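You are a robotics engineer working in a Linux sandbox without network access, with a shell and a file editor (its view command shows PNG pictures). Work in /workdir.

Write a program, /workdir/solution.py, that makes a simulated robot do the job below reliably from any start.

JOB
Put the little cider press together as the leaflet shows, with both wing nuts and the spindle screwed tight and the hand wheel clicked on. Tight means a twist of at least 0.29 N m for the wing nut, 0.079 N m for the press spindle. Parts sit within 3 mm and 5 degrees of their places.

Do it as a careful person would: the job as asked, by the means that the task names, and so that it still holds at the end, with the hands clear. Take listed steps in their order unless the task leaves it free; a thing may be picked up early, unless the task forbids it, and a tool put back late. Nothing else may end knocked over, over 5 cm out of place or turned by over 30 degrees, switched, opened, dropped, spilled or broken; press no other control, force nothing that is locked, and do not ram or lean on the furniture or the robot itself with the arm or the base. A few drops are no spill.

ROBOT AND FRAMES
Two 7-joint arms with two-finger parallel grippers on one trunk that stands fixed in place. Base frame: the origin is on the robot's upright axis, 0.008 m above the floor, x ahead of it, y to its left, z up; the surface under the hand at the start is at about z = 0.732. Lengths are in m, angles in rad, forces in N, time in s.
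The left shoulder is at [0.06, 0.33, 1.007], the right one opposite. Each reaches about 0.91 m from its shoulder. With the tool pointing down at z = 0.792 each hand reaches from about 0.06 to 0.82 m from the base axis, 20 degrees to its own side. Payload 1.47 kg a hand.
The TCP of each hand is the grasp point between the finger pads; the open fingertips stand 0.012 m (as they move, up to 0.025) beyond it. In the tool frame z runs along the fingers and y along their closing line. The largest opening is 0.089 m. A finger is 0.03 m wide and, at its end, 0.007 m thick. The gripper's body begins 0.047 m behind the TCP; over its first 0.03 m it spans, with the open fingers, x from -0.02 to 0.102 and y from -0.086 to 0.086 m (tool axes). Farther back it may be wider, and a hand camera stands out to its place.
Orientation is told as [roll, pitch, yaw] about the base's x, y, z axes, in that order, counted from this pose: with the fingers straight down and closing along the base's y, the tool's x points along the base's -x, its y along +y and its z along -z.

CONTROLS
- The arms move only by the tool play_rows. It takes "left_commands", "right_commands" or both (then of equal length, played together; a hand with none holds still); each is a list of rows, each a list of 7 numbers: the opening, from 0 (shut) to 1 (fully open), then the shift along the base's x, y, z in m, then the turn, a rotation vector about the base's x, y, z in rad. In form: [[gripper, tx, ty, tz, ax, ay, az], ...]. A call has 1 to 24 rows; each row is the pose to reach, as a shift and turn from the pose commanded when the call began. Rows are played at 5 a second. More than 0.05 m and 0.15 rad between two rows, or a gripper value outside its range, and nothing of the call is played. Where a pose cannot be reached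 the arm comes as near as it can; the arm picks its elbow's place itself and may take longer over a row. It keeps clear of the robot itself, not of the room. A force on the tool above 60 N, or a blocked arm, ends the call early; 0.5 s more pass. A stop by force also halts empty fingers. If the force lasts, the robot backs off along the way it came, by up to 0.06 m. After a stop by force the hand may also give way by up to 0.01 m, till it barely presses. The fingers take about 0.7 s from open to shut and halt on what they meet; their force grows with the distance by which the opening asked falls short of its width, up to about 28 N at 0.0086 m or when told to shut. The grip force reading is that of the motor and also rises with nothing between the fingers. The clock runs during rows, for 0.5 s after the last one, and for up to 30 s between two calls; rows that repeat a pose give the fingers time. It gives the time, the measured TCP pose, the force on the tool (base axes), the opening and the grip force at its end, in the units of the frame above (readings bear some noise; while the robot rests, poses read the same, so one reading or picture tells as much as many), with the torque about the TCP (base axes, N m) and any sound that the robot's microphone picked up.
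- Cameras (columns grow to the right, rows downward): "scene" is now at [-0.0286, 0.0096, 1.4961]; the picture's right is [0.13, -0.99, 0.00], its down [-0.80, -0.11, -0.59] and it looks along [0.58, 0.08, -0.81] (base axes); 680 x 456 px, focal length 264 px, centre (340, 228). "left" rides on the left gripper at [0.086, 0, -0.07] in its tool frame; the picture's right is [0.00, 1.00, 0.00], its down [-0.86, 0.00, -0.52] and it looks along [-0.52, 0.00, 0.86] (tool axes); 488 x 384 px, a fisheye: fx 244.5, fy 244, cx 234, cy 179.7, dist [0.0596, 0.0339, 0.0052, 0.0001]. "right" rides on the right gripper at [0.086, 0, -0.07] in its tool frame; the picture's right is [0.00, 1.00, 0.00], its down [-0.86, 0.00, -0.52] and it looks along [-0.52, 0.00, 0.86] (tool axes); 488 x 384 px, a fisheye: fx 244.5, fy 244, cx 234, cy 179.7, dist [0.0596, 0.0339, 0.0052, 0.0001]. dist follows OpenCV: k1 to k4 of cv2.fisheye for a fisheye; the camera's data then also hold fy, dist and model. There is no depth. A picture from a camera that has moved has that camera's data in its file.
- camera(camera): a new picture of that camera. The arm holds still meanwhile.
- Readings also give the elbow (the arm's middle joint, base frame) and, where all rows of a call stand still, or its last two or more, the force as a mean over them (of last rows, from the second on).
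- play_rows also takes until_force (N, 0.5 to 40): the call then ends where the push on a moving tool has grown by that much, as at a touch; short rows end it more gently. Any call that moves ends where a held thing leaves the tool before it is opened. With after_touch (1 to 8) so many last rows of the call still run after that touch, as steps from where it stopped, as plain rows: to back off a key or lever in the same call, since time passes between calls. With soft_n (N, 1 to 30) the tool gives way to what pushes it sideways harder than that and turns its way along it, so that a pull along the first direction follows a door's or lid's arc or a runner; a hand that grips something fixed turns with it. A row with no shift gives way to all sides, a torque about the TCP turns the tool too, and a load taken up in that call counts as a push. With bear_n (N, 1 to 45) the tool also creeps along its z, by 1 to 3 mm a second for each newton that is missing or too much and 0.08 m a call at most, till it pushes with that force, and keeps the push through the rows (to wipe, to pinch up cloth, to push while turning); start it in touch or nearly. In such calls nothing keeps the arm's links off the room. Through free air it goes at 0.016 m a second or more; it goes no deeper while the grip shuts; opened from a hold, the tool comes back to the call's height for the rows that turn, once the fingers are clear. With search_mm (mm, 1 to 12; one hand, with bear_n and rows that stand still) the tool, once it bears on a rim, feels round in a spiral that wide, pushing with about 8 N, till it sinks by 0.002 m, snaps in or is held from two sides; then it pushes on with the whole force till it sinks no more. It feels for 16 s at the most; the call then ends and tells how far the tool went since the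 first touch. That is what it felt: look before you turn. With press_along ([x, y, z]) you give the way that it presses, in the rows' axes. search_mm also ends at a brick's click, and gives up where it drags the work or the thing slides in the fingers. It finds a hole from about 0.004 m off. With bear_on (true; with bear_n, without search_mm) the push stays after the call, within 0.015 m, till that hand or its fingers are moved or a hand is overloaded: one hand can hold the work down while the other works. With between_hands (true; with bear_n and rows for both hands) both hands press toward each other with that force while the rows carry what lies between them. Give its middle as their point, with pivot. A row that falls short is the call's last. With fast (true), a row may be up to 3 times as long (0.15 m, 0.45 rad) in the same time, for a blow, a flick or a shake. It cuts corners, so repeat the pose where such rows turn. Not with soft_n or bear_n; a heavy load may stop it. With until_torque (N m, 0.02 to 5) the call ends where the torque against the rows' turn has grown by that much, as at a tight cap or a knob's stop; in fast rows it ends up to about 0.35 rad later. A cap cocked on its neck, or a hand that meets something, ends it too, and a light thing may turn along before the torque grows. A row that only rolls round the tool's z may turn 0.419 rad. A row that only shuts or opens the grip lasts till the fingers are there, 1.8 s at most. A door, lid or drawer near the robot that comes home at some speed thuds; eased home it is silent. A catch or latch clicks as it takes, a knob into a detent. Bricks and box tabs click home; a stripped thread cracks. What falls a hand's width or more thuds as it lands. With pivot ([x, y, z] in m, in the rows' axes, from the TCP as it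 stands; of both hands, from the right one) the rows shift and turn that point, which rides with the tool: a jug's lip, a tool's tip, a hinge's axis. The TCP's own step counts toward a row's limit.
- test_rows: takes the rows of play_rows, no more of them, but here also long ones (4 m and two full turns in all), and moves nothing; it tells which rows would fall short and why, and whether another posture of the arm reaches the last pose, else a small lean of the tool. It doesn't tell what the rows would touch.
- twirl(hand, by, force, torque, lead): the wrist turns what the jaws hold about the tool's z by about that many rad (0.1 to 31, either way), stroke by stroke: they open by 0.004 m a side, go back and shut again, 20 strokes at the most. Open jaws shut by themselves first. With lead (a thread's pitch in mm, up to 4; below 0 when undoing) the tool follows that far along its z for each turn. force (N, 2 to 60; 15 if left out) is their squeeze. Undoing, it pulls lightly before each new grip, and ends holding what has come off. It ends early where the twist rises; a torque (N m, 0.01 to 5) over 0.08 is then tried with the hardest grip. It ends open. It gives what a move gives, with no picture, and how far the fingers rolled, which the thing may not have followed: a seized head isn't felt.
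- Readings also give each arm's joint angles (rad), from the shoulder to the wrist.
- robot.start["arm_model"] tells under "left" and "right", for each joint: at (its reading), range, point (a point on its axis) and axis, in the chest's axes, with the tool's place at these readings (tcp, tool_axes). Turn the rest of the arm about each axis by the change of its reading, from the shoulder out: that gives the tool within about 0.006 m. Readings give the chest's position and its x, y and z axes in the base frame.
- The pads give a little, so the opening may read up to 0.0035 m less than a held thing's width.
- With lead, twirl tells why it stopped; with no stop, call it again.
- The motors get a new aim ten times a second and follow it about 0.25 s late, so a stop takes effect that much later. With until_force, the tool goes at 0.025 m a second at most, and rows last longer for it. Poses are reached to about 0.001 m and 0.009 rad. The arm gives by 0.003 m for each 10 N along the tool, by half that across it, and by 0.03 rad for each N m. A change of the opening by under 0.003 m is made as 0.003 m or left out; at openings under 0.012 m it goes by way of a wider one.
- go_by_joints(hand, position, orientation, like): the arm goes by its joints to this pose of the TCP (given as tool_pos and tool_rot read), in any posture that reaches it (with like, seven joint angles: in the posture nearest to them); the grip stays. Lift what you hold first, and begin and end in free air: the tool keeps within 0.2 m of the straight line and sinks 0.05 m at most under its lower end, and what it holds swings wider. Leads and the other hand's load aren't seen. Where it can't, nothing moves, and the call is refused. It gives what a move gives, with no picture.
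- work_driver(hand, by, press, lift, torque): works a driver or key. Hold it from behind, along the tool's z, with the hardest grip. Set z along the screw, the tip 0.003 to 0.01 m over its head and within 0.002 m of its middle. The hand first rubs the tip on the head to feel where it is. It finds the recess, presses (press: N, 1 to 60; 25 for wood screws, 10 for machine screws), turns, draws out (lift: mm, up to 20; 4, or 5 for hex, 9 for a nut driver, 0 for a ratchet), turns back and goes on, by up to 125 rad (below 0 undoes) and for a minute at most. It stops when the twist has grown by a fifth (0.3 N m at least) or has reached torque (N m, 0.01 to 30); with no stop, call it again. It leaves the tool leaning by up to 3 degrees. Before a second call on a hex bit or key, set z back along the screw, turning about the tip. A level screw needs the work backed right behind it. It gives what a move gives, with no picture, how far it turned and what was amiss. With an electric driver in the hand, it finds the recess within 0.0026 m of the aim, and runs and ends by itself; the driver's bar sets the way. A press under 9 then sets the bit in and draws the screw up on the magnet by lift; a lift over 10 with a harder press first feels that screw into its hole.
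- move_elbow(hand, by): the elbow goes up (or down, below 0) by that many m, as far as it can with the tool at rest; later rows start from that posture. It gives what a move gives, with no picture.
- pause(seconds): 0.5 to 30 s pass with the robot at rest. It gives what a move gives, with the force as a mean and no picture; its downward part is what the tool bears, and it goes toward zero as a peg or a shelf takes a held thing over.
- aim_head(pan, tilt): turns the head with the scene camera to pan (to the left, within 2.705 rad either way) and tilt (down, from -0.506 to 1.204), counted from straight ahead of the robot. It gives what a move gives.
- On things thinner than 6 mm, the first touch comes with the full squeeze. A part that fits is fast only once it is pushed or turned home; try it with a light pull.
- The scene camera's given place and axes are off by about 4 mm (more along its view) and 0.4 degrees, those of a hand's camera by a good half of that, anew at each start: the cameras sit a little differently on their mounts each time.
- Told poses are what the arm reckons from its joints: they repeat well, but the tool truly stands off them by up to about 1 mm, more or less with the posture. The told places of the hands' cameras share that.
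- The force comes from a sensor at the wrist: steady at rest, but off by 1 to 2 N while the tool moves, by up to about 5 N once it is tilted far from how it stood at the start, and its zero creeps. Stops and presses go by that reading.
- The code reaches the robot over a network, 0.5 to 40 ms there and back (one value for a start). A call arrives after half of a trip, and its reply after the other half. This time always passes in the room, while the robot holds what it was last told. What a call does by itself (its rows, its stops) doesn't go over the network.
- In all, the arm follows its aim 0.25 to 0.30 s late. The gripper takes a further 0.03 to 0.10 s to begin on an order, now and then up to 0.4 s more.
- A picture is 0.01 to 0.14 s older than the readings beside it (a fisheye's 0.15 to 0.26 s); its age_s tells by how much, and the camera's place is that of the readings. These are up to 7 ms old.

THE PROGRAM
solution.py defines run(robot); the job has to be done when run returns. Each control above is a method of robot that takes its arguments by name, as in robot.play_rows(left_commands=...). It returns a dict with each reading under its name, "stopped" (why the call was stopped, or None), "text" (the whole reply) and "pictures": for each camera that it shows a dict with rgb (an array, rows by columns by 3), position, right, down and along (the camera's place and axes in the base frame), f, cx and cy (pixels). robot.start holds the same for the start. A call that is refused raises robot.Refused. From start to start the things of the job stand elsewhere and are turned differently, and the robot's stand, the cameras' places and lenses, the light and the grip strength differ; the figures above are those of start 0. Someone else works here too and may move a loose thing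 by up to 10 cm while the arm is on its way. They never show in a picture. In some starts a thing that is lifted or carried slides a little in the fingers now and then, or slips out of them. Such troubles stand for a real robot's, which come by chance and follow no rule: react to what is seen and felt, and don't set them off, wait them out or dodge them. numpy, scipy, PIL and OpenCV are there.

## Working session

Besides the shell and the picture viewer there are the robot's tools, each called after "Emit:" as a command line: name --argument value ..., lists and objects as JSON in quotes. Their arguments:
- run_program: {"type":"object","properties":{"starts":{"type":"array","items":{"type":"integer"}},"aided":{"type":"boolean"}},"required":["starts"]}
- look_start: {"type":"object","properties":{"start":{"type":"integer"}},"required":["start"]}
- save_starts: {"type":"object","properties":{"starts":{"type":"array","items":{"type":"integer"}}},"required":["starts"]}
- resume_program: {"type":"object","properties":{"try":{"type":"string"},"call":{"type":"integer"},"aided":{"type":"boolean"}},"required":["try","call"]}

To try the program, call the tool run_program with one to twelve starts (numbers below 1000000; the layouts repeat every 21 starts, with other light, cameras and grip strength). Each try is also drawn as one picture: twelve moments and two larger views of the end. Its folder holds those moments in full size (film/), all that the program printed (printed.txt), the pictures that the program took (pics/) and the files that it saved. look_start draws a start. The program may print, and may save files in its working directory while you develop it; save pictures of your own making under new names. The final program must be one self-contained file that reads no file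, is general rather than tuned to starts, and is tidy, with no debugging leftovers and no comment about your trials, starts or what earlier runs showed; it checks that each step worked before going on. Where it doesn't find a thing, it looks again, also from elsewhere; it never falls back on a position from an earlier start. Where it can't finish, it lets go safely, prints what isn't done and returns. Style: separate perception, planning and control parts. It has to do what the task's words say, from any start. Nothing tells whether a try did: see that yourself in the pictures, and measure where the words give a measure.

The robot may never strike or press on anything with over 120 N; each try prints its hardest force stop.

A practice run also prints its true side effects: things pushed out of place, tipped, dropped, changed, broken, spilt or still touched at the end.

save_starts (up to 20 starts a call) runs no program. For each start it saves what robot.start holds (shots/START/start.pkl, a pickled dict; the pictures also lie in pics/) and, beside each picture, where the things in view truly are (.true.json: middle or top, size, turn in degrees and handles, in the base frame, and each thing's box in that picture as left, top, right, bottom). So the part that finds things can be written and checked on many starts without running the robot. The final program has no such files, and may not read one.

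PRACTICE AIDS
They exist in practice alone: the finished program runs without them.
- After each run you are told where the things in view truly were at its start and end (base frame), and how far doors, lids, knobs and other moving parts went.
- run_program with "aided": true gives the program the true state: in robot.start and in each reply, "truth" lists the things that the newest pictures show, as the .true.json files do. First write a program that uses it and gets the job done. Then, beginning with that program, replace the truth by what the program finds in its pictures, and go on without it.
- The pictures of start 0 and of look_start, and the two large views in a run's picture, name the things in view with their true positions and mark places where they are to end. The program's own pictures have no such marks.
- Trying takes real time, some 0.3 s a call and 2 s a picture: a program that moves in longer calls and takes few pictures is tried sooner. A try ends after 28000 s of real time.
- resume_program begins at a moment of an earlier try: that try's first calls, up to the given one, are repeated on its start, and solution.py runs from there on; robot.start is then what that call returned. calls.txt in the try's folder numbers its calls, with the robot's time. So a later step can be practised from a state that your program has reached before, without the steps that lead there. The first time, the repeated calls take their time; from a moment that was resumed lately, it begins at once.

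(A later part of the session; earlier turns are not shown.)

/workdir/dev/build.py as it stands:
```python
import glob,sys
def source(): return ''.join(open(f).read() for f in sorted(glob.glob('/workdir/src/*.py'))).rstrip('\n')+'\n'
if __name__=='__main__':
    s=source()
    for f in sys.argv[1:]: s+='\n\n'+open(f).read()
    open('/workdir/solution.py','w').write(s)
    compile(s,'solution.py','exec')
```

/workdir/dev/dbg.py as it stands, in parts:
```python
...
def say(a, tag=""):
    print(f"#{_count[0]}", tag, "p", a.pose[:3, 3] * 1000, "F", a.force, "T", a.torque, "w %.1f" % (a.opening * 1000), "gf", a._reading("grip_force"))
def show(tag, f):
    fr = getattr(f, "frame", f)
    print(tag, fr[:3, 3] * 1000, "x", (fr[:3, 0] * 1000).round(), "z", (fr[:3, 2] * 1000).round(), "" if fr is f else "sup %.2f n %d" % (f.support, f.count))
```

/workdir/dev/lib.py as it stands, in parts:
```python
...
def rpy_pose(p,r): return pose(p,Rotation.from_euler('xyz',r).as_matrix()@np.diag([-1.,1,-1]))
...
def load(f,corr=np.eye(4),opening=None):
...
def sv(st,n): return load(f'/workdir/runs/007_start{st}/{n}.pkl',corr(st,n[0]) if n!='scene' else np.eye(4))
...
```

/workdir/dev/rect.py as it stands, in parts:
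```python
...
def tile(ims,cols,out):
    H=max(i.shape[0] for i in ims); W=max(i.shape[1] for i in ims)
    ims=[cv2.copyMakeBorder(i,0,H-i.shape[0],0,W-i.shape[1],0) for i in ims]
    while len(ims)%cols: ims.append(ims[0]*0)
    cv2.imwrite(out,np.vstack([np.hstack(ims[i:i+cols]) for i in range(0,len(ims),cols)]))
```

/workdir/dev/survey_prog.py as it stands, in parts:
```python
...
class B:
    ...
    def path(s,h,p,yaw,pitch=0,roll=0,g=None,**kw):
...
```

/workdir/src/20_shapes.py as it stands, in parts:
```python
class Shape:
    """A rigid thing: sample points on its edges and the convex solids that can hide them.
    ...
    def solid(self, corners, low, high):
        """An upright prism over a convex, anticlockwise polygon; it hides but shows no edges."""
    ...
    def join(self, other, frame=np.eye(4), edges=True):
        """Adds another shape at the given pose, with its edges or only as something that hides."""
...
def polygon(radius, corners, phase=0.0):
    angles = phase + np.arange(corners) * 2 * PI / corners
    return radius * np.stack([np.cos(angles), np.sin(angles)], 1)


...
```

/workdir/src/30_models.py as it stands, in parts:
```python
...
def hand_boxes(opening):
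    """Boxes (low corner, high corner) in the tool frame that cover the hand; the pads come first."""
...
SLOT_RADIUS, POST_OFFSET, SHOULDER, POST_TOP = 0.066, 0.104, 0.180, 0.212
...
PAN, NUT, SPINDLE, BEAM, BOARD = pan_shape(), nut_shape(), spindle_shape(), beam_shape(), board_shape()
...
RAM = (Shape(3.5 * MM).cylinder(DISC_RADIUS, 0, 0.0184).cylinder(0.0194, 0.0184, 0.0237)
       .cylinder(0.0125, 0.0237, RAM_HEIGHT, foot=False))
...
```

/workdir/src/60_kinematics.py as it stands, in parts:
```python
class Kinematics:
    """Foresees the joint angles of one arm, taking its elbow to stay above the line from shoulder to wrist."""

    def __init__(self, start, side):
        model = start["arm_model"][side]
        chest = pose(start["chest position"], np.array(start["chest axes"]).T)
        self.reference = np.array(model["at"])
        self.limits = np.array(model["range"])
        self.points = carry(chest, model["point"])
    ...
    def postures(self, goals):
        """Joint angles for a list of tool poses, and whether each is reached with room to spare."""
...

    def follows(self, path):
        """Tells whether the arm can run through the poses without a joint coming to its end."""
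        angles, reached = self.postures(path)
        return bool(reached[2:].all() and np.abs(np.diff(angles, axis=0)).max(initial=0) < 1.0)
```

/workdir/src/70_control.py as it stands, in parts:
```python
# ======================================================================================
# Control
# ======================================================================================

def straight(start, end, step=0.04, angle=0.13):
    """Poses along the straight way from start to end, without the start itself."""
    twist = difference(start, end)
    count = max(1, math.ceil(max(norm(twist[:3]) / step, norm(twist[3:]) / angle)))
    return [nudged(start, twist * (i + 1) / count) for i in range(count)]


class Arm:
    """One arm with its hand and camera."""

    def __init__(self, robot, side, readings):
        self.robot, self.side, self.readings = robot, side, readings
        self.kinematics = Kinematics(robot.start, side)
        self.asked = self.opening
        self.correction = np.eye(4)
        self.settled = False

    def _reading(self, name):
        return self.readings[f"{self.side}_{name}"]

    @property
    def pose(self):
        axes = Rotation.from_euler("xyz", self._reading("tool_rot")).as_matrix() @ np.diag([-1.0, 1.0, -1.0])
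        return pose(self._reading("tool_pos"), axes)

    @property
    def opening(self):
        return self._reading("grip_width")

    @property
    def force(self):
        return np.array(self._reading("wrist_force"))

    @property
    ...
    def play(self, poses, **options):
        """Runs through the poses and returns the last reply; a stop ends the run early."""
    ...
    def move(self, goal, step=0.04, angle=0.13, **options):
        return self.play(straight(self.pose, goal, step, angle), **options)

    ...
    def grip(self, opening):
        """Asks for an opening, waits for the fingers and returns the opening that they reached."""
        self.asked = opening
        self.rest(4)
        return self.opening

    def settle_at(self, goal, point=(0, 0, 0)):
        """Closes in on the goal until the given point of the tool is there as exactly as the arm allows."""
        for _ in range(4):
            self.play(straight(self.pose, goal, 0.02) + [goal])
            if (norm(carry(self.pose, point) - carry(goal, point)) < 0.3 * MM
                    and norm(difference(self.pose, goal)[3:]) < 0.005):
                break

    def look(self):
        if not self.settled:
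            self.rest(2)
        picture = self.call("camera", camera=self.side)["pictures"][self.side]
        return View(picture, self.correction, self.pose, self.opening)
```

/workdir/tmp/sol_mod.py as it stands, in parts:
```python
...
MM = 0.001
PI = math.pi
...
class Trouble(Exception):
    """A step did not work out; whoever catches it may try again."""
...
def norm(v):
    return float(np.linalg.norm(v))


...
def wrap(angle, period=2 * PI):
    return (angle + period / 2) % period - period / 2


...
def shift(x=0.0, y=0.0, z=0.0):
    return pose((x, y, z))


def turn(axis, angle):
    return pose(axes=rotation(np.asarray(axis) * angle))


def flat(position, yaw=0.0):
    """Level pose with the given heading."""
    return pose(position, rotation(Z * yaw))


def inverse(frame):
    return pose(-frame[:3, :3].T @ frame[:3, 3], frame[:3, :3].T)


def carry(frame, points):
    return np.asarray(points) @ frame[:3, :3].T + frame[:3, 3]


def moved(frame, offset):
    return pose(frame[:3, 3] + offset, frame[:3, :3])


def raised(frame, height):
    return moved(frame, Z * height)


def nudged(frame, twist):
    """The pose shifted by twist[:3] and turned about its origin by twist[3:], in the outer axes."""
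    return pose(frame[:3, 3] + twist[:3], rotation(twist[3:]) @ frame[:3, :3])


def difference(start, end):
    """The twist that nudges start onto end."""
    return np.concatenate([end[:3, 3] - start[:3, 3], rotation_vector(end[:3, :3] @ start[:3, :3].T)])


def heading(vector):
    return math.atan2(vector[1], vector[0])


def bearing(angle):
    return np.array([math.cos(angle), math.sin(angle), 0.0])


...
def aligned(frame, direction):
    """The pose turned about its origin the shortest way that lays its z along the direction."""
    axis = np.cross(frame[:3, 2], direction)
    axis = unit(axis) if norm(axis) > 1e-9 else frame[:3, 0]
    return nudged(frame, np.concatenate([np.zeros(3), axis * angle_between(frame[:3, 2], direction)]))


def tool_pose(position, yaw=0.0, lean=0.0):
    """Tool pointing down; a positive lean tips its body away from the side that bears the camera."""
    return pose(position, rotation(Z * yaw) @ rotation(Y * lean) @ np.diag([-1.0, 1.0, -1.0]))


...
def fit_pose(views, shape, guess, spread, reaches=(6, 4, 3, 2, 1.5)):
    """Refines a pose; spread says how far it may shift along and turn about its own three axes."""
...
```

View /workdir/start0/pics/000_scene.png

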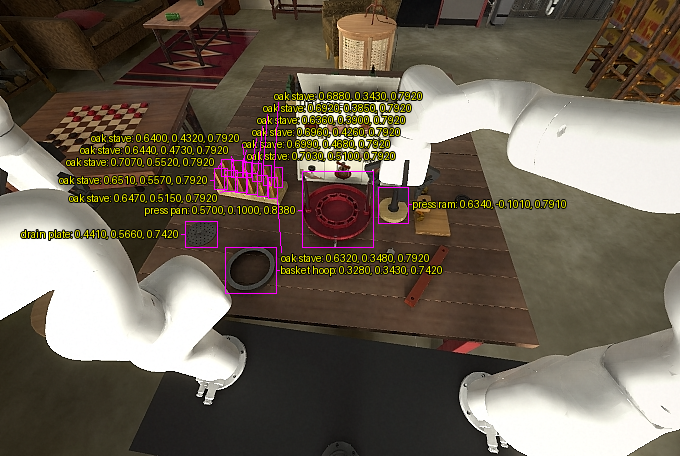

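```bash
cd /workdir && ls runs/008_start0 runs/008_start0/* | head -60
```

```text
runs/008_start0/calls.txt
runs/008_start0/film.png
runs/008_start0/printed.txt
runs/008_start0/solution.py
runs/008_start0/v0003r.pkl
runs/008_start0/v0006r.pkl
runs/008_start0/v0009r.pkl
runs/008_start0/v0013r.pkl
runs/008_start0/v0023r.pkl
runs/008_start0/v0028r.pkl
runs/008_start0/v0033r.pkl
runs/008_start0/v0039r.pkl

runs/008_start0:
calls.txt
film
film.png
pics
printed.txt
solution.py
v0003r.pkl
v0006r.pkl
v0009r.pkl
v0013r.pkl
v0023r.pkl
v0028r.pkl
v0033r.pkl
v0039r.pkl

runs/008_start0/film:
00_0s.png
01_7s.png
02_7s.png
03_13s.png
04_18s.png
05_24s.png
06_24s.png
07_29s.png
08_39s.png
09_45s.png
10_45s.png
11_49s.png

runs/008_start0/pics:
000_left.json
000_left.png
000_right.json
000_right.png
000_scene.json
000_scene.png
003_right.json
003_right.png
007_right.json
007_right.png
011_right.json
011_right.png
016_right.json
016_right.png
028_right.json
028_right.png
```

```bash
cd /workdir && cat > /workdir/tmp/t1.py <<'EOF'
import sys; sys.path.insert(0,'/workdir/dev')
from lib import *
s=pickle.load(open('shots/0/start.pkl','rb'))
for side in ('left','right'):
    k=Kinematics(s,side); print(side,k.limits.T, k.shoulder)
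    P=rpy_pose(s[side+'_tool_pos'],s[side+'_tool_rot'])
    t=time.time(); print(k.postures([P]), s[side+'_joint angles'],time.time()-t)
    G=[tool_pose([.5,0,1.0],y) for y in np.linspace(-PI,PI,200)]
    t=time.time(); a,ok=k.postures(G); print(time.time()-t, ok.mean(), a[::25,6])
for st in range(4):
  for n in ['r0','r3','r5','l0','l2','l4']:
    v=load(f'runs/007_start{st}/{n}.pkl'); s=pickle.load(open(f'shots/{st}/start.pkl','rb')); k=Kinematics(s,v.hand)
    print(st,n,k.postures([v.tool])[0][0]-np.array(v.d['read'][v.hand+'_joint angles']))
for st in range(20):
    s=pickle.load(open(f'shots/{st}/start.pkl','rb')); print(st,s['left_tool_pos'],s['left_tool_rot'],s['left_joint angles'][6],s['right_tool_pos'],s['right_tool_rot'],s['right_joint angles'][6])
EOF
python3 tmp/t1.py
```

```text
left [[-3.05 -2.02 -3.05 -0.05 -3.05 -1.66 -3.05]
 [ 3.05  2.06  3.05  3.16  3.05  3.11  3.05]] [0.06 0.33 1.01]
(array([[-0.96, -0.27,  0.  ,  2.07,  0.  ,  1.34,  2.18]]), array([ True])) [-1.072, -0.267, 0.101, 2.068, 0.026, 1.34, 2.161] 0.0027778148651123047
0.009573936462402344 0.91 [ 0.64  1.43  2.22  3.01 -2.48 -1.69 -0.9  -0.11]
right [[-3.05 -2.02 -3.05 -0.05 -3.05 -1.66 -3.05]
 [ 3.05  2.06  3.05  3.16  3.05  3.11  3.05]] [ 0.06 -0.33  1.01]
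(array([[ 0.58, -0.01,  0.  ,  1.91, -0.  ,  1.24, -2.56]]), array([ True])) [0.48, -0.007, 0.099, 1.909, 0.0, 1.239, -2.562] 0.0018985271453857422
0.005478382110595703 0.91 [ 0.64 -0.15 -0.94 -1.72 -2.51  2.98  2.19  1.4 ]
0 r0 [ 0.17  0.01 -0.16  0.   -0.19 -0.02  0.14]
0 r3 [ 0.56  0.08 -0.54 -0.01 -0.52  0.02  0.39]
0 r5 [ 0.66 -0.08 -0.78  0.    0.23 -0.   -0.16]
0 l0 [-0.14  0.01  0.13 -0.01  0.11  0.02 -0.08]
0 l2 [ 0.34  0.03 -0.33 -0.   -0.38  0.    0.28]
0 l4 [ 0.43 -0.01 -0.44  0.    0.03 -0.   -0.02]
1 r0 [-0.05  0.    0.05  0.    0.06  0.   -0.04]
1 r3 [ 0.32  0.03 -0.3  -0.01 -0.26  0.03  0.19]
1 r5 [ 0.35 -0.02 -0.41 -0.    0.11  0.   -0.07]
1 l0 [-0.41  0.04  0.38 -0.02  0.34  0.05 -0.25]
1 l2 [ 0.11  0.01 -0.1  -0.   -0.11  0.01  0.08]
1 l4 [ 0.12 -0.   -0.12  0.    0.01 -0.   -0.01]
2 r0 [-0.21  0.01  0.2   0.    0.24 -0.   -0.18]
2 r3 [ 0.12  0.   -0.11 -0.01 -0.09  0.01  0.06]
2 r5 [ 0.14 -0.   -0.16 -0.    0.04  0.   -0.03]
2 l0 [-0.42  0.05  0.4  -0.01  0.36  0.05 -0.27]
2 l2 [ 0.08  0.   -0.07 -0.   -0.08  0.01  0.06]
2 l4 [ 0.07  0.   -0.08  0.    0.01 -0.   -0.  ]
3 r0 [-0.12  0.    0.11  0.    0.13  0.   -0.1 ]
3 r3 [ 0.21  0.01 -0.2  -0.01 -0.17  0.02  0.13]
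3 r5 [ 0.24 -0.01 -0.28 -0.    0.07  0.   -0.05]
3 l0 [-0.45  0.05  0.42 -0.01  0.38  0.05 -0.28]
3 l2 [ 0.06  0.   -0.06 -0.   -0.07  0.01  0.05]
3 l4 [ 0.06 -0.   -0.06  0.    0.   -0.   -0.  ]
0 [0.291, 0.6575, 1.0534] [0.0, 0.0, 0.0] 2.161 [0.4578, -0.0697, 1.0154] [0.0, 0.0, 0.0] -2.562
1 [0.3338, 0.622, 1.0299] [0.0, 0.0, 0.002] 2.346 [0.3767, -0.1067, 1.1103] [0.0, 0.0, 0.0] -2.466
2 [0.3365, 0.6193, 1.0839] [0.0, 0.0, 0.0] 2.358 [0.4341, -0.1606, 1.0575] [0.0, 0.0, 0.0] -2.562
3 [0.3467, 0.6097, 1.112] [0.002, 0.0, 0.0] 2.393 [0.3722, -0.1214, 1.0787] [0.0, 0.0, 0.0] -2.438
4 [0.3123, 0.6408, 1.1077] [-0.001, 0.0, 0.004] 2.084 [0.447, -0.1173, 1.0505] [0.001, 0.0, -0.002] -2.623
5 [0.3232, 0.632, 1.0061] [0.0, 0.0, 0.0] 2.414 [0.4299, -0.1722, 1.0161] [-0.001, 0.0, 0.0] -2.553
6 [0.3208, 0.634, 1.0486] [0.0, 0.0, -0.002] 2.304 [0.4414, -0.1391, 1.0174] [0.0, 0.0, 0.0] -2.564
7 [0.4968, 0.3985, 1.0399] [0.0, 0.0, 0.0] 2.943 [0.3884, -0.0479, 1.0496] [0.0, 0.0, 0.0] -2.443
8 [0.4538, 0.6635, 1.0551] [0.0, 0.0, 0.0] 2.389 [0.3556, -0.164, 1.1173] [0.0, 0.0, 0.0] -2.429
9 [0.3146, 0.6389, 1.0891] [0.0, 0.0, 0.0] 2.313 [0.3815, -0.089, 1.0576] [0.0, 0.0, 0.0] -2.466
10 [0.4582, 0.3291, 1.0477] [0.0, 0.0, 0.0] 2.747 [0.4448, -0.1284, 1.0549] [0.0, 0.0, 0.0] -2.615
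11 [0.3067, 0.6459, 1.0794] [0.0, -0.002, -0.002] 2.292 [0.3729, -0.1199, 1.0732] [0.0, 0.0, -0.002] -2.45
12 [0.3057, 0.6462, 1.0615] [0.0, 0.0, 0.0] 2.281 [0.3829, -0.0842, 1.0766] [0.0, 0.0, -0.002] -2.463
13 [0.3142, 0.639, 1.0228] [-0.002, 0.0, 0.0] 2.311 [0.4385, -0.146, 1.0387] [0.002, 0.0, 0.0] -2.522
14 [0.3264, 0.6291, 1.0972] [0.0, 0.0, 0.0] 2.323 [0.4381, -0.1507, 1.0202] [0.002, -0.002, -0.002] -2.56
15 [0.3308, 0.6252, 1.0342] [0.0, 0.0, 0.0] 2.335 [0.4673, -0.162, 1.0614] [0.0, 0.0, 0.0] -2.459
16 [0.3446, 0.3101, 1.1063] [-0.002, 0.0, 0.002] -2.306 [0.3826, -0.083, 1.0931] [0.002, 0.0, -0.002] -2.47
17 [0.3391, 0.6172, 1.0832] [0.0, 0.0, 0.0] 2.367 [0.3693, -0.1309, 1.0807] [0.0, 0.0, -0.002] -2.443
18 [0.2736, 0.6692, 1.0873] [0.004, -0.002, -0.004] 2.262 [0.4622, -0.0268, 1.0441] [0.0, 0.0, 0.0] -2.484
19 [0.3451, 0.6118, 1.0741] [0.001, -0.002, 0.001] 2.349 [0.4461, -0.1242, 1.0144] [0.0, 0.0, 0.0] -2.618
```

```bash
cd /workdir && head -c 2500 dev/m_parts.py; echo; cat dev/rect.py dev/survey_prog.py; sed -n 1,40p dev/cam.py; python3 -c "
import json
for t in json.load(open('shots/0/pics/000_scene.true.json'))['things'] if isinstance(json.load(open('shots/0/pics/000_scene.true.json')),dict) else json.load(open('shots/0/pics/000_scene.true.json')): print(t)
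" | cut -c1-330 | head -8
```

```text
from lib import *
from m_pan import circ
def L(n,h='r'): return load(f'runs/004_start0/{n}.pkl',corr(0,h))
def cyl(s,r,a,b,n=16,m=8,x=0,foot=True):
    if foot: circ(s,r,a,n,x)
    circ(s,r,b,n,x)
    for sd in(-1,1): s.line((x,0,a),(x,0,b),sd*r,count=m)
    s.solid(polygon(r,16)+(x,0),a,b)
def pris(s,c,a,b,n=4,vert=False):
    for z in(a,b):
        for p,q in zip(c,np.roll(c,-1,0)): s.line((*p,z),(*q,z),count=n)
    if vert:
        for p in c: s.line((*p,a),(*p,b),count=n)
    s.solid(c,a,b)
def nut(g):
    s=Shape(); cyl(s,g[0],0,g[1],24,6); circ(s,g[2],0,12); w=Shape(); pris(w,g[4:].reshape(-1,2),-g[3]/2,g[3]/2)
    for a in(0,PI): s.join(w,turn(Z,a)@turn(X,PI/2))
    return s
def spin(g):
    s=Shape(); cyl(s,g[0],0,g[1],40,10); cyl(s,g[2],g[1],g[3],foot=False); cyl(s,g[4],-g[5],0,m=16); return s
def wheel(g):
    s=Shape(); cyl(s,g[0],0,g[1],60); circ(s,g[2],g[1],50); circ(s,g[3],g[4],30); return s
def beam(g):
    s=Shape(); pris(s,rectangle(g[0],g[1]),0,g[2],20,True); circ(s,g[3],g[2],16)
    for x in(-1,1): circ(s,g[4],g[2],16,x*g[5])
    return s
def hoop(g):
    s=Shape(); cyl(s,g[0],0,g[1],100,2); circ(s,g[2],g[1],100); return s
def plate(g):
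    s=Shape(); cyl(s,g[0],0,g[1],80,1); cyl(s,g[2],g[1],g[3],20,6); return s
def ram(g):
    s=Shape(); cyl(s,g[0],0,g[1],80,4); cyl(s,g[2],g[1],g[3],30,3); cyl(s,g[4],g[3],g[5],20,30,foot=False); return s
def board(g):
    s=Shape(); pris(s,rectangle(g[0],g[1],g[2],g[3]),0,g[4],20); b=Shape(); pris(b,rectangle(g[5],g[6]),g[4],g[7],10,True); s.join(b); circ(s,g[8],g[7],16); return s
ims=[]
def go(name,fn,g0,items,dof,gs=None,show=2):
    g0=np.array(g0)*MM; vs=[v for f,u in items for v in u]; idx=[i for i,(f,u) in enumerate(items) for v in u]; n=len(items); m=len(vs)
    def model(x):
        fr=[f@tw(x[6*i:6*i+6]) for i,(f,u) in enumerate(items)]; sl=x[6*n:6*n+3*m].reshape(-1,3)
        return fn(x[6*n+3*m:]),[moved(fr[i],s) for i,s in zip(idx,sl)],[np.eye(4)]*m
    x=np.r_[np.zeros(6*n+3*m),g0]
    x,sd,q=bundle(vs,model,x,list(dof)*n+[.0004]*3*m+[0]*len(g0),(10,8,6,4,3))
    x,sd,q=bundle(vs,model,x,list(dof)*n+[.0003]*3*m+list(np.array(gs or [2]*len(g0))*MM),(5,4,3,2,2,1.5))
    sh,fr,co=model(x); print(name,x[6*n+3*m:]*1000,np.array(q))
    for i in range(n): f=fr[idx.index(i)]; print('   at',f[:3,3]*1000,'x',f[:3,0],'z',f[:3,2])
    for i in ([0,m-1] if show==2 else [0]): ims.append(draw(vs[i],sh,fr[i],380))
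def lying(p,yaw,pitch=0): return flat(p,yaw)@turn(Y,PI/2-pitch)@turn(Z,PI/2)
A=[.005]*3+[.2]
import sys; sys.path.insert(0,'/workdir/dev')
from cam import *
def grid(c,o,ex,ey,w,h,res,tick=0.01,gam=.7,name=''):
    im=c.plane(o,ex,ey,w,h,res)[:,:,::-1]; im=(255*(im/255.)**gam).astype(np.uint8).copy()
    H,W=im.shape[:2]
    for k in range(-40,41):
        x=int(round((k*tick+w/2)/res-.5)); y=int(round((k*tick+h/2)/res-.5))
        if 0<=x<W:
            cv2.line(im,(x,0),(x,8),(0,255,255),1); cv2.line(im,(x,H-9),(x,H),(0,255,255),1); cv2.putText(im,str(int(round(k*tick*1000))),(x-8,20),0,.35,(0,255,255),1)
        if 0<=y<H:
            cv2.line(im,(0,y),(8,y),(0,255,255),1); cv2.line(im,(W-9,y),(W,y),(0,255,255),1); cv2.putText(im,str(int(round(-k*tick*1000))),(10,y+4),0,.35,(0,255,255),1)
        for j in range(-40,41):
            y2=int(round((j*tick+h/2)/res-.5))
            if 0<=x<W and 0<=y2<H: im[y2,x]=(0,255,0)
    cv2.putText(im,name,(40,40),0,.5,(255,255,0),1)
    return im
def tile(ims,cols,out):
    H=max(i.shape[0] for i in ims); W=max(i.shape[1] for i in ims)
    ims=[cv2.copyMakeBorder(i,0,H-i.shape[0],0,W-i.shape[1],0) for i in ims]
    while len(ims)%cols: ims.append(ims[0]*0)
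    cv2.imwrite(out,np.vstack([np.hstack(ims[i:i+cols]) for i in range(0,len(ims),cols)]))
import json, pickle, time
import numpy as np, cv2
from scipy.spatial.transform import Rotation as Rot
R0=np.diag([-1.,1,-1])
def rpy(r=0,p=0,y=0): return Rot.from_euler('xyz',[r,p,y]).as_matrix()@R0
def to_rpy(R): return Rot.from_matrix(R@R0).as_euler('xyz')
class B:
    def __init__(s,robot):
        s.r=robot; s.last=dict(robot.start); s.grip={'left':1.,'right':1.}; s.n=0
    def up(s,res):
        s.last.update(res); return res
    def pose(s,h):
        return np.array(s.last[h+'_tool_pos']), rpy(*s.last[h+'_tool_rot'])
    def move(s,h,p=None,R=None,g=None,step=0.04,rstep=0.13,**kw):
        p0,Ra=s.pose(h)
        p=p0 if p is None else np.array(p,float); R=Ra if R is None else R
        if g is not None: s.grip[h]=g
        d=p-p0; w=Rot.from_matrix(R@Ra.T).as_rotvec()
        n=max(1,int(np.ceil(max(np.linalg.norm(d)/step,np.linalg.norm(w)/rstep))))
        done=0
        while done<n:
            k=min(24,n-done)
            rows=[[s.grip[h],*(d*i/n),*(w*i/n)] for i in range(1,k+1)]
            res=s.up(s.r.play_rows(**{h+'_commands':[[float(x) for x in r] for r in rows]},**kw))
            done+=k
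            if res['stopped']: print('stopped',res['stopped']); break
        return res
    def shot(s,c,name):
        res=s.up(s.r.camera(camera=c)); p=res['pictures'][c]
        d=dict(p); d['truth']=res.get('truth'); d['read']={k:v for k,v in s.last.items() if k not in('pictures','truth')}
        pickle.dump(d,open(name+'.pkl','wb'))
        return res
    def cam_at(s,h,target,dist,pitch=0,yaw=0):
        R=rpy(0,pitch,yaw); al=R@np.array([-.516,0,.8566]); c=np.array(target)-al*dist
        return s.move(h,c-R@np.array([.086,0,-.07]),R)
    def path(s,h,p,yaw,pitch=0,roll=0,g=None,**kw):
        "interpolates the angles as given, from the remembered ones"
        if not hasattr(s,'ang'): s.ang={'left':np.zeros(3),'right':np.zeros(3)}
        if g is not None: s.grip[h]=g
        p0,Ra=s.pose(h); a0=s.ang[h]; a1=np.array([roll,pitch,yaw],float); p=np.array(p,float)
        n=max(1,int(np.ceil(max(np.linalg.norm(p-p0)/.04,np.linalg.norm(a1-a0)/.13))))
        for k in range(0,n,20):
            pa,Ra=s.pose(h); rows=[]
            for i in range(k+1,min(n,k+20)+1):
                t=i/n; rows.append([s.grip[h],*(p0+(p-p0)*t-pa),*Rot.from_matrix(rpy(*(a0+(a1-a0)*t))@Ra.T).as_rotvec()])
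            res=s.up(s.r.play_rows(**{h+'_commands':[[float(x) for x in r] for r in rows]},**kw)); s.note(res)
        s.ang[h]=a1
        return res
    def note(s,r):
        for l in r['text'].split('\n'):
            k=l.split(':')[0]
            if k not in r and 'joints allow' not in l: print('   !',l)
    def say(s,h,tag=''):
        r=s.last; print(tag,'t',r['time'],'p',r[h+'_tool_pos'],'r',r[h+'_tool_rot'],'F',r[h+'_wrist_force'],'T',r[h+'_torque'],'w',r[h+'_grip_width'],'gf',r[h+'_grip_force'])
    def hold(s,h,g=None,n=4):
        if g is not None: s.grip[h]=g
        res=s.up(s.r.play_rows(**{h+'_commands':[[float(s.grip[h]),0,0,0,0,0,0]]*n})); s.note(res); return res
def run(robot):
    b=B(robot); L,Rr='left','right'; pi=np.pi
    b.path(Rr,[0.33,-0.5,1.08],-1.5); b.path(Rr,[0.3,-0.55,1.05],-pi)
    b.path(L,[0.33,0.62,1.08],-1.5);  b.path(L,[0.3,0.62,1.05],-pi+.5)
    b.hold(L,n=1); b.shot('scene','scene')
    for i,(p,yaw,pitch) in enumerate([([0.45,-0.36,1.02],-pi,.54),([0.68,-0.33,1.02],-pi,.54),([0.64,-0.1,1.02],-pi+.3,.54),([0.42,-0.08,1.02],-pi+.3,.54),([0.5,0.03,1.02],-pi+.6,.3),([0.5,0.0,1.02],-1.0,.1)]):
        b.path(Rr,p,yaw,pitch); b.hold(Rr,n=1); b.shot(Rr,'r%d'%i)
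    b.path(Rr,[0.3,-0.4,1.05],-pi)
    for i,(p,yaw,pitch) in enumerate([([0.45,0.5,1.02],-pi,.54),([0.66,0.36,1.02],-pi,.54),([0.45,0.25,1.02],-pi,.54),([0.55,0.1,1.02],-pi-.5,.4),([0.5,0.1,1.02],-5.6,0.0),([0.5,0.15,1.02],-1.6,0.0)]):
        b.path(L,p,yaw,pitch); b.hold(L,n=1); b.shot(L,'l%d'%i)
import numpy as np, pickle, cv2
class Cam:
    def __init__(s,d):
        if isinstance(d,str): d=pickle.load(open(d,'rb'))
        s.d=d; s.rgb=d['rgb']; s.p=np.array(d['position'],float)
        M=np.array([d['right'],d['down'],d['along']],float).T
        u,_,vt=np.linalg.svd(M); s.R=u@vt
        s.fx=d['f']; s.fy=d.get('fy',d['f']); s.cx=d['cx']; s.cy=d['cy']; s.k=d.get('dist') if d.get('model')=='fisheye' else None
    def proj(s,P):
        q=(np.asarray(P,float)-s.p)@s.R
        if s.k is None: a=q[...,:2]/q[...,2:]
        else:
            r=np.maximum(np.hypot(q[...,0],q[...,1]),1e-12); t=np.arctan2(r,q[...,2]); t2=t*t; k=s.k
            a=q[...,:2]*(t*(1+t2*(k[0]+t2*(k[1]+t2*(k[2]+t2*k[3]))))/r)[...,None]
        return a*[s.fx,s.fy]+[s.cx,s.cy]
    def ray(s,uv):
        a=(np.asarray(uv,float)-[s.cx,s.cy])/[s.fx,s.fy]
        if s.k is None: q=np.concatenate([a,np.ones_like(a[...,:1])],-1); q/=np.linalg.norm(q,axis=-1,keepdims=True)
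        else:
            r=np.maximum(np.linalg.norm(a,axis=-1),1e-12); T=np.linspace(0,1.6,2000); t2=T*T; k=s.k
            t=np.interp(r,T*(1+t2*(k[0]+t2*(k[1]+t2*(k[2]+t2*k[3])))),T)
            q=np.concatenate([a*(np.sin(t)/r)[...,None],np.cos(t)[...,None]],-1)
        return q@s.R.T
    def onz(s,uv,z):
        d=s.ray(uv); return s.p+d*((z-s.p[2])/d[...,2])[...,None]
    def plane(s,o,ex,ey,w,h,res):
        u,v=np.meshgrid((np.arange(int(w/res))+.5)*res-w/2,(np.arange(int(h/res))+.5)*res-h/2)
        uv=s.proj(np.array(o)+u[...,None]*np.array(ex)+v[...,None]*np.array(ey)).astype(np.float32)
        return cv2.remap(s.rgb,uv[...,0],uv[...,1],cv2.INTER_CUBIC)
    def look(s,P,w,res):
        "perspective-free crop facing the camera, up = world z"
        a=np.array(P)-s.p; a/=np.linalg.norm(a)
        ex=np.cross(a,[0,0,1.]); 
        if np.linalg.norm(ex)<0.05: ex=-s.R[:,0]-a*(a@-s.R[:,0])
        ex/=np.linalg.norm(ex); ey=np.cross(a,ex)
        return s.plane(P,ex,ey,w,w,res)
def tri(obs):
    A=np.zeros((3,3)); b=np.zeros(3)
    for c,uv in obs:
        d=c.ray(uv); M=np.eye(3)-np.outer(d,d); A+=M; b+=M@c.p
{'name': 'press pan', 'centre': [0.57, 0.1, 0.838], 'size': [0.25, 0.273, 0.212], 'yaw': -85.0, 'tilt': 0, 'foot_top_z': [0.732, 0.944], 'box': [302, 171, 373, 247]}
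{'name': 'oak stave', 'centre': [0.651, 0.557, 0.792], 'size': [0.01, 0.026, 0.1], 'yaw': -95.0, 'tilt': 0, 'foot_top_z': [0.742, 0.842], 'box': [214, 168, 227, 189]}
{'name': 'oak stave', 'centre': [0.707, 0.552, 0.792], 'size': [0.01, 0.026, 0.1], 'yaw': -95.0, 'tilt': 0, 'foot_top_z': [0.742, 0.842], 'box': [221, 159, 233, 176]}
{'name': 'oak stave', 'centre': [0.647, 0.515, 0.792], 'size': [0.01, 0.026, 0.1], 'yaw': -95.0, 'tilt': 0, 'foot_top_z': [0.742, 0.842], 'box': [224, 170, 237, 191]}
{'name': 'oak stave', 'centre': [0.703, 0.51, 0.792], 'size': [0.01, 0.026, 0.1], 'yaw': -95.0, 'tilt': 0, 'foot_top_z': [0.742, 0.842], 'box': [231, 160, 243, 177]}
{'name': 'oak stave', 'centre': [0.644, 0.473, 0.792], 'size': [0.01, 0.026, 0.1], 'yaw': -95.0, 'tilt': 0, 'foot_top_z': [0.742, 0.842], 'box': [235, 172, 247, 192]}
{'name': 'oak stave', 'centre': [0.699, 0.468, 0.792], 'size': [0.01, 0.026, 0.1], 'yaw': -95.0, 'tilt': 0, 'foot_top_z': [0.742, 0.842], 'box': [242, 162, 251, 177]}
{'name': 'oak stave', 'centre': [0.64, 0.432, 0.792], 'size': [0.01, 0.026, 0.1], 'yaw': -95.0, 'tilt': 0, 'foot_top_z': [0.742, 0.842], 'box': [246, 173, 257, 194]}
```

```bash
cd /workdir && tail -n +41 dev/m_parts.py | cut -c1-260; python3 - <<'EOF'
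import sys; sys.path.insert(0,'/workdir/dev')
from lib import *
ims=[]
for n in ['r0','r1','r2','r3']:
    v=sv(0,n); ims.append((255*(v.d['rgb'][:,:,::-1]/255.)**.7).astype(np.uint8))
tile(ims,2,'tmp/a.png')
EOF
```

```text
    x=np.r_[np.zeros(6*n+3*m),g0]
    x,sd,q=bundle(vs,model,x,list(dof)*n+[.0004]*3*m+[0]*len(g0),(10,8,6,4,3))
    x,sd,q=bundle(vs,model,x,list(dof)*n+[.0003]*3*m+list(np.array(gs or [2]*len(g0))*MM),(5,4,3,2,2,1.5))
    sh,fr,co=model(x); print(name,x[6*n+3*m:]*1000,np.array(q))
    for i in range(n): f=fr[idx.index(i)]; print('   at',f[:3,3]*1000,'x',f[:3,0],'z',f[:3,2])
    for i in ([0,m-1] if show==2 else [0]): ims.append(draw(vs[i],sh,fr[i],380))
def lying(p,yaw,pitch=0): return flat(p,yaw)@turn(Y,PI/2-pitch)@turn(Z,PI/2)
A=[.005]*3+[.2]*3; F=[.005,.005,.0005,0,0,.05]; Fc=[.005,.005,.0005,0,0,0]; z=.732
go('nut',nut,[8.5,12.5,4,5,9,3.5,15.5,3.7,23.5,15.3,22.7,23.5,14.5,23,9,13],[(lying([.6095,-.2095,.749],PI/2+.05),[L('na0'),L('na1'),L('nb0')]),(lying([.748,-.231,.7405],np.radians(57),-.25),[L('nb0'),L('wh0'),L('wh1'),sv(0,'r1')])],A)
go('spindle',spin,[13,17,4,31,5,33],[(lying([.431,-.0935,.7445],-.22,.22),[L('sp0'),L('sp1'),L('sp2'),L('bm1')])],[.005]*3+[.2,.2,0])
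go('wheel',wheel,[27.5,18,21,12,20],[(flat([.712,-.365,z]),[L('wh0'),sv(0,'r1'),L('wh1')])],Fc)
go('beam',beam,[240,30,16,5.5,4.5,104],[(flat([.38,-.213,z],np.arctan2(-.0528,.09)),[L('bm0'),sv(0,'r3'),sv(0,'r0'),L('sp0'),L('bm1')])],F)
go('hoop',hoop,[76.5,20,62],[(flat([.328,.343,z]),[L('hoop0','l'),sv(0,'l2'),sv(0,'l0'),L('hoop1','l')])],Fc,show=1)
go('plate',plate,[53.5,4,8,20],[(flat([.441,.566,z]),[L('plate1','l'),sv(0,'l0'),L('plate0','l')])],Fc,show=1)
go('ram',ram,[53.5,18,17,24,11,118],[(flat([.634,-.101,z]),[sv(0,'r2'),sv(0,'r3'),sv(0,'r4'),L('sp1'),L('sp2')])],Fc,show=1)
go('board',board,[150,120,-42,-37,8,48,48,46,5.5],[(flat([.661,-.208,z],0),[L('na0'),L('na1'),sv(0,'r1'),sv(0,'r2'),sv(0,'r0')])],F,show=1)
tile(ims,4,'tmp/a.png')
```

View /workdir/tmp/a.png

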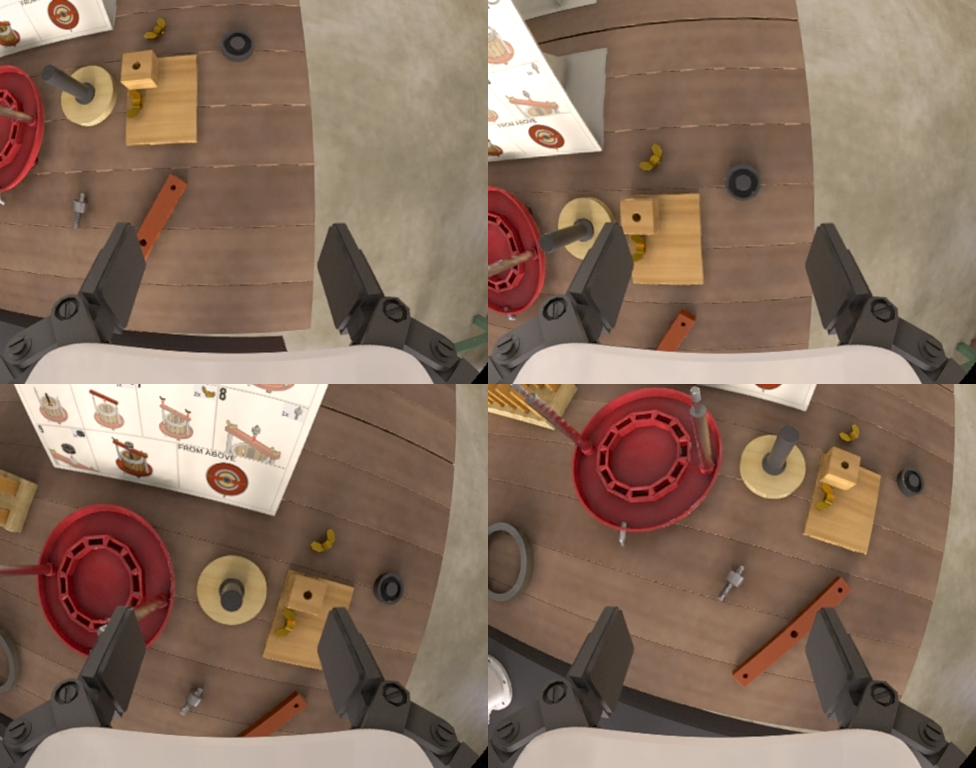

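```bash
cd /workdir && python3 - <<'EOF'
import re
s=open('src/60_kinematics.py').read()
s=s.replace('''class Kinematics:''','''# ======================================================================================
# Planning
# ======================================================================================

class Kinematics:''')
i=s.index('    def follows(')
s=s[:i]+'''    def follows(self, path, roll):
        """Tells whether the arm, its last joint now at roll, can run through the poses within its limits."""
        angles, reached = self.postures(path)
        rolls = np.unwrap(angles[:, 6])
        rolls += 2 * PI * round((roll - rolls[0]) / (2 * PI))
        return bool(reached[np.argmax(reached):].all() and np.argmax(reached) < 8 and reached[-1]
                    and abs(rolls[-1]) < PI and np.abs(np.diff(angles[:, :6], axis=0)).max(initial=0) < 0.8)

    def within_reach(self, frame):
        """The pose, drawn level toward or away from the shoulder as far as the arm needs it."""
        wrist = frame[:3, 3] - 0.24 * frame[:3, 2] - self.shoulder
        distance = math.hypot(*wrist[:2])
        wanted = np.clip(distance, 0.27, math.sqrt(max(0.69 ** 2 - wrist[2] ** 2, 0.09)))
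        return moved(frame, bearing(heading(wrist)) * (wanted - distance))


'''
open('src/60_kinematics.py','w').write(s)
EOF
cat > src/62_routes.py <<'EOF'
class Relief:
    """A height map of the things on the table, to keep the hand and its load clear of them."""

    CELL, CORNER, SIZE = 1.5 * MM, np.array([0.1, -0.8]), (660, 1140)
    MARGINS = np.array([0, 1.5, 3, 4.5, 7.5, 12, 18]) * MM

    def __init__(self, table, placed):
        heights = np.full(self.SIZE, table, np.float32)
        hulls = [carry(frame, hull) for shape, frame in placed for hull in shape.hulls]
        for hull in sorted(hulls, key=lambda points: points[:, 2].max()):
            cells = np.round((hull[:, :2] - self.CORNER) / self.CELL * 16).astype(np.int32)
            cv2.fillConvexPoly(heights, cv2.convexHull(cells[:, ::-1].copy()), float(hull[:, 2].max()), shift=4)
        kernels = itertools.cycle(cv2.getStructuringElement(kind, (3, 3)) for kind in (cv2.MORPH_RECT, cv2.MORPH_CROSS))
        layers = [heights]
        for steps in np.round(np.diff(self.MARGINS) / self.CELL).astype(int):
            for _ in range(steps):
                heights = cv2.dilate(heights, next(kernels))
            layers.append(heights)
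        self.layers = np.array(layers).reshape(len(layers), -1)

    def room(self, poses, points, headroom=0.5 * MM):
        """For each pose the sideways gap between its points and all they don't clear; negative on a hit."""
        poses = np.asarray(poses, np.float32)
        places = points.astype(np.float32) @ poses[:, :3, :3].transpose(0, 2, 1) + poses[:, None, :3, 3]
        cells = np.clip(np.round((places[..., :2] - self.CORNER) / self.CELL).astype(int), 0, np.array(self.SIZE) - 1)
        cells, heights = cells[..., 0] * self.SIZE[1] + cells[..., 1], places[..., 2] - headroom
        which, point = np.nonzero(heights < self.layers[-1][cells])
        passed = np.full(len(poses), len(self.MARGINS))
        np.minimum.at(passed, which, np.sum(heights[which, point] >= self.layers[:, cells[which, point]], axis=0))
        return np.concatenate([[-1.0], self.MARGINS])[passed]


@functools.lru_cache(maxsize=64)
def hand_points(opening):
    """Points all over the hand, in the tool frame; they lie closest on the fingers."""
    points = []
    for index, (low, high) in enumerate(hand_boxes(opening)):
        spacing = 6 * MM if index < 8 else 11 * MM if low[2] > -0.2 else 25 * MM
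        axes = [np.linspace(a, b, math.ceil((b - a) / spacing) + 1) for a, b in zip(low, high)]
        grid = np.stack(np.meshgrid(*axes), -1).reshape(-1, 3)
        points.append(grid[np.sum((grid == low) | (grid == high), axis=1) >= 2 - (grid[:, 2] == high[2])])
    return np.vstack(points)


def straight(start, end, step=0.04, angle=0.13):
    """Poses along the straight way from start to end, without the start itself."""
    twist = difference(start, end)
    count = max(1, math.ceil(max(norm(twist[:3]) / step, norm(twist[3:]) / angle)))
    return [nudged(start, twist * (i + 1) / count) for i in range(count)]


def tilt_and_yaw(frame):
    """Splits a tool's orientation into a level turn vector and the yaw that it has when hanging straight."""
    upright = aligned(frame, -Z)
    return difference(upright, frame)[3:], heading(-upright[:3, 0])


def sweep(start, end, spin):
    """Poses from start to end, without the start, on which the tool yaws by the given angle."""
    (tilt, yaw), (last_tilt, _) = tilt_and_yaw(start), tilt_and_yaw(end)
    way = end[:3, 3] - start[:3, 3]
    count = max(1, math.ceil(max(norm(way) / 0.035, math.hypot(spin, norm(last_tilt - tilt)) / 0.125)))
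    return [nudged(tool_pose(start[:3, 3], yaw + spin * t), np.concatenate([way * t, tilt + (last_tilt - tilt) * t]))
            for t in np.arange(1, count + 1) / count]


def halved(path):
    """The poses with one more halfway between each two."""
    return [frame for start, end in zip(path, path[1:]) for frame in (nudged(start, difference(start, end) / 2), end)]


def plan_route(kinematics, relief, start, roll, goal, points):
    """A way up, across and down from start to goal on which the points keep well clear of everything."""
    spin = wrap(tilt_and_yaw(goal)[1] - tilt_and_yaw(start)[1])
    lowest = max(start[2, 3], goal[2, 3])
    for margin, headroom in ((18 * MM, 20 * MM), (7.5 * MM, 10 * MM), (3 * MM, 4 * MM)):
        for height in [None, *np.arange(lowest, 1.25, 0.03)]:
            first, last = (frame if height is None else raised(frame, height - frame[2, 3]) for frame in (start, goal))
            for angle in (spin, spin - math.copysign(2 * PI, spin)):
                rise = straight(start, first) if first[2, 3] > start[2, 3] + MM else []
                fall = straight(last, goal) if last[2, 3] > goal[2, 3] + MM else []
                path = [start] + rise + sweep(first, last, angle) + fall
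                path[1:-1] = [kinematics.within_reach(frame) for frame in path[1:-1]]
                path = [start] + [frame for a, b in zip(path, path[1:]) for frame in straight(a, b, 0.045, 0.14)]
                if not kinematics.follows(path, roll):
                    continue
                checked = halved(path)
                ends = np.array([[norm(difference(frame, end) * (1, 1, 1, 0.15, 0.15, 0.15)) for end in (start, goal)]
                                 for frame in checked]).min(1)
                if (np.all(relief.room(checked, points) >= np.minimum(ends / 8, margin) - MM)
                        and np.all(relief.room(checked, points, headroom)[ends > 0.06] >= margin - 0.1 * MM)):
                    return path[1:]
    raise Trouble("no free way leads there")


EOF
python3 - <<'EOF'
s=open('/workdir/src/70_control.py').read()
i=s.index('def straight('); j=s.index('class Arm')
s=s[:i]+s[j:]
s=s.replace('''    @property
    def force(self):''','''    @property
    def roll(self):
        return self._reading("joint angles")[6]

    @property
    def force(self):''')
s=s.replace("def __init__(self, robot, side, readings):","def __init__(self, robot, side, readings):")
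open('/workdir/src/70_control.py','w').write(s)
EOF
cat > tmp/t1.py <<'EOF'
import sys; sys.path.insert(0,'/workdir/dev')
from lib import *
s=pickle.load(open('shots/0/start.pkl','rb'))
k=Kinematics(s,'right')
t=time.time(); rel=Relief(.732,[(PAN,flat([.58,.1,.732],-1.48)),(RAM,flat([.634,-.1,.732]))]); print(time.time()-t)
pts=hand_points(.05); print(len(pts))
for A,roll,B in [(rpy_pose(s['right_tool_pos'],s['right_tool_rot']),-2.56,tool_pose([.4,-.2,.8],-3.6)),(tool_pose([.4,-.2,.8],-3.6),1.,tool_pose([.58,.1,.86],-1.5+1.57+PI)),(tool_pose([.75,-.23,.8],PI,-.5),0.,tool_pose([.5,-.1,.8],PI,.5))]:
    t=time.time()
    try:
        p=plan_route(k,rel,A,roll,B,pts); print(len(p),time.time()-t,max(f[2,3] for f in p))
    except Trouble as e: print(e,time.time()-t,k.postures([A,B]))
EOF
python3 tmp/t1.py
```

```text
0.030602693557739258
1077
29 0.023350238800048828 1.0079724137931034
17 0.07627296447753906 0.9500000000000001
no free way leads there 1.2471914291381836 (array([[ 0.04,  2.44,  0.  ,  0.45,  2.75,  3.25,  2.86],
       [ 0.44,  0.25,  0.  ,  2.37, -1.27,  0.22,  1.66]]), array([False, False]))
```

```bash
cd /workdir && cat > dev/e0.py <<'EOF'
CORR0=np.array([[.999993,.002497,.002647,.000395],[-.002505,.999992,.003197,-.000332],[-.002639,-.003203,.999991,.001621],[0,0,0,1]])
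PAN0=flat([.58111,.10076,.732],heading([.078273,-.996932]))
PANB=Shape().join(PAN).solid(polygon(.125,16),0,.046)
THINGS={'pan':(PANB,PAN0),'ram':(RAM,flat([.634,-.101,.732])),'board':(BOARD,flat([.661,-.208,.732]))}
def arm(robot,side):
    st=dict(robot.start)
    if 'arm_model' not in st:
        s0=_pk.load(open('/workdir/shots/0/start.pkl','rb')); robot.start={**s0,**st}
    if side+'_tool_pos' not in st: st.update(robot.pause(seconds=.5))
    a=Arm(robot,side,st)
    if side=='right': a.correction=CORR0
    if a._reading('grip_force')>5: a.asked=0
    return a
def go(a,goal,load=None):
    pts=hand_points(round(a.opening,3))
    if load: pts=np.vstack([pts,carry(load[1],load[0].points)])
    a.play(plan_route(a.kinematics,Relief(.732,THINGS.values()),a.pose,a.roll,goal,pts))
def lying(p,yaw,pitch=0): return flat(p,yaw)@turn(Y,PI/2-pitch)@turn(Z,PI/2)
EOF
cat > dev/e1.py <<'EOF'
def run(robot):
    R=arm(robot,'right')
    yaw=np.arctan2(-.51,.86)-PI
    go(R,tool_pose([.3825,-.214,.85],yaw)); v=R.look()
    b=fit_pose([v],BEAM,flat([.3825,-.214,.732],yaw),[.005,.005,.002,0,0,.05]); show('beam',b)
    yaw=heading(b.frame[:3,0]); R.grip(.05)
    g=tool_pose(b.frame[:3,3]+[0,0,.027],yaw); R.move(raised(g,.02)); R.settle_at(g); R.grip(0); say(R,'gripped'); hold=inverse(R.pose)@b.frame
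    R.move(raised(g,.1)); v=R.look(); say(R,'lifted')
    go(R,raised(PAN0@shift(0,0,SHOULDER)@inverse(hold),.05),(BEAM,hold)); v=R.look()
    hid=Shape().join(PAN).join(BEAM,inverse(PAN0)@v.tool@hold,False)
    p=fit_pose([v],hid,PAN0,[.003,.003,.002,0,0,.03]); show('pan',p)
    f=fit_pose([v],BEAM,v.tool@hold,[.003,.001,.001,.01,.03,.01]); show('in hand',f); show(' exp',v.tool@hold); hold=inverse(v.tool)@f.frame
    goal=p.frame@shift(0,0,SHOULDER)@inverse(hold)
    R.settle_at(raised(goal,.036)); say(R,'above'); R.look()
    r=R.move(raised(goal,-.004),step=.002,until_force=6); say(R,'down'); print((R.pose[2,3]-goal[2,3])*1000)
    R.look(); R.grip(.05); R.move(raised(R.pose,.05)); v=R.look()
    f=fit_pose([v],BEAM,p.frame@shift(0,0,SHOULDER),[.003,.003,.003,.03,.03,.03]); show('beam',f)
    R.grip(.089)
    n=lying([.748,-.231,.7405],np.radians(57),0)
    go(R,tool_pose([.70,-.231,.83],PI,.3)); v=R.look()
    f=fit_pose([v],NUT,n,[.004,.002,.004,.2,.2,.2]); show('nut',f)
    go(R,tool_pose([.72,-.28,.83],PI+1.,.3)); v2=R.look()
    f=fit_pose([v,v2],NUT,f.frame,[.004,.002,.004,.2,.2,.2]); show('nut',f); print(f.frame.round(5).tolist())
EOF
python3 dev/build.py dev/dbg.py dev/e0.py dev/e1.py
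```

```text
(no output)
```

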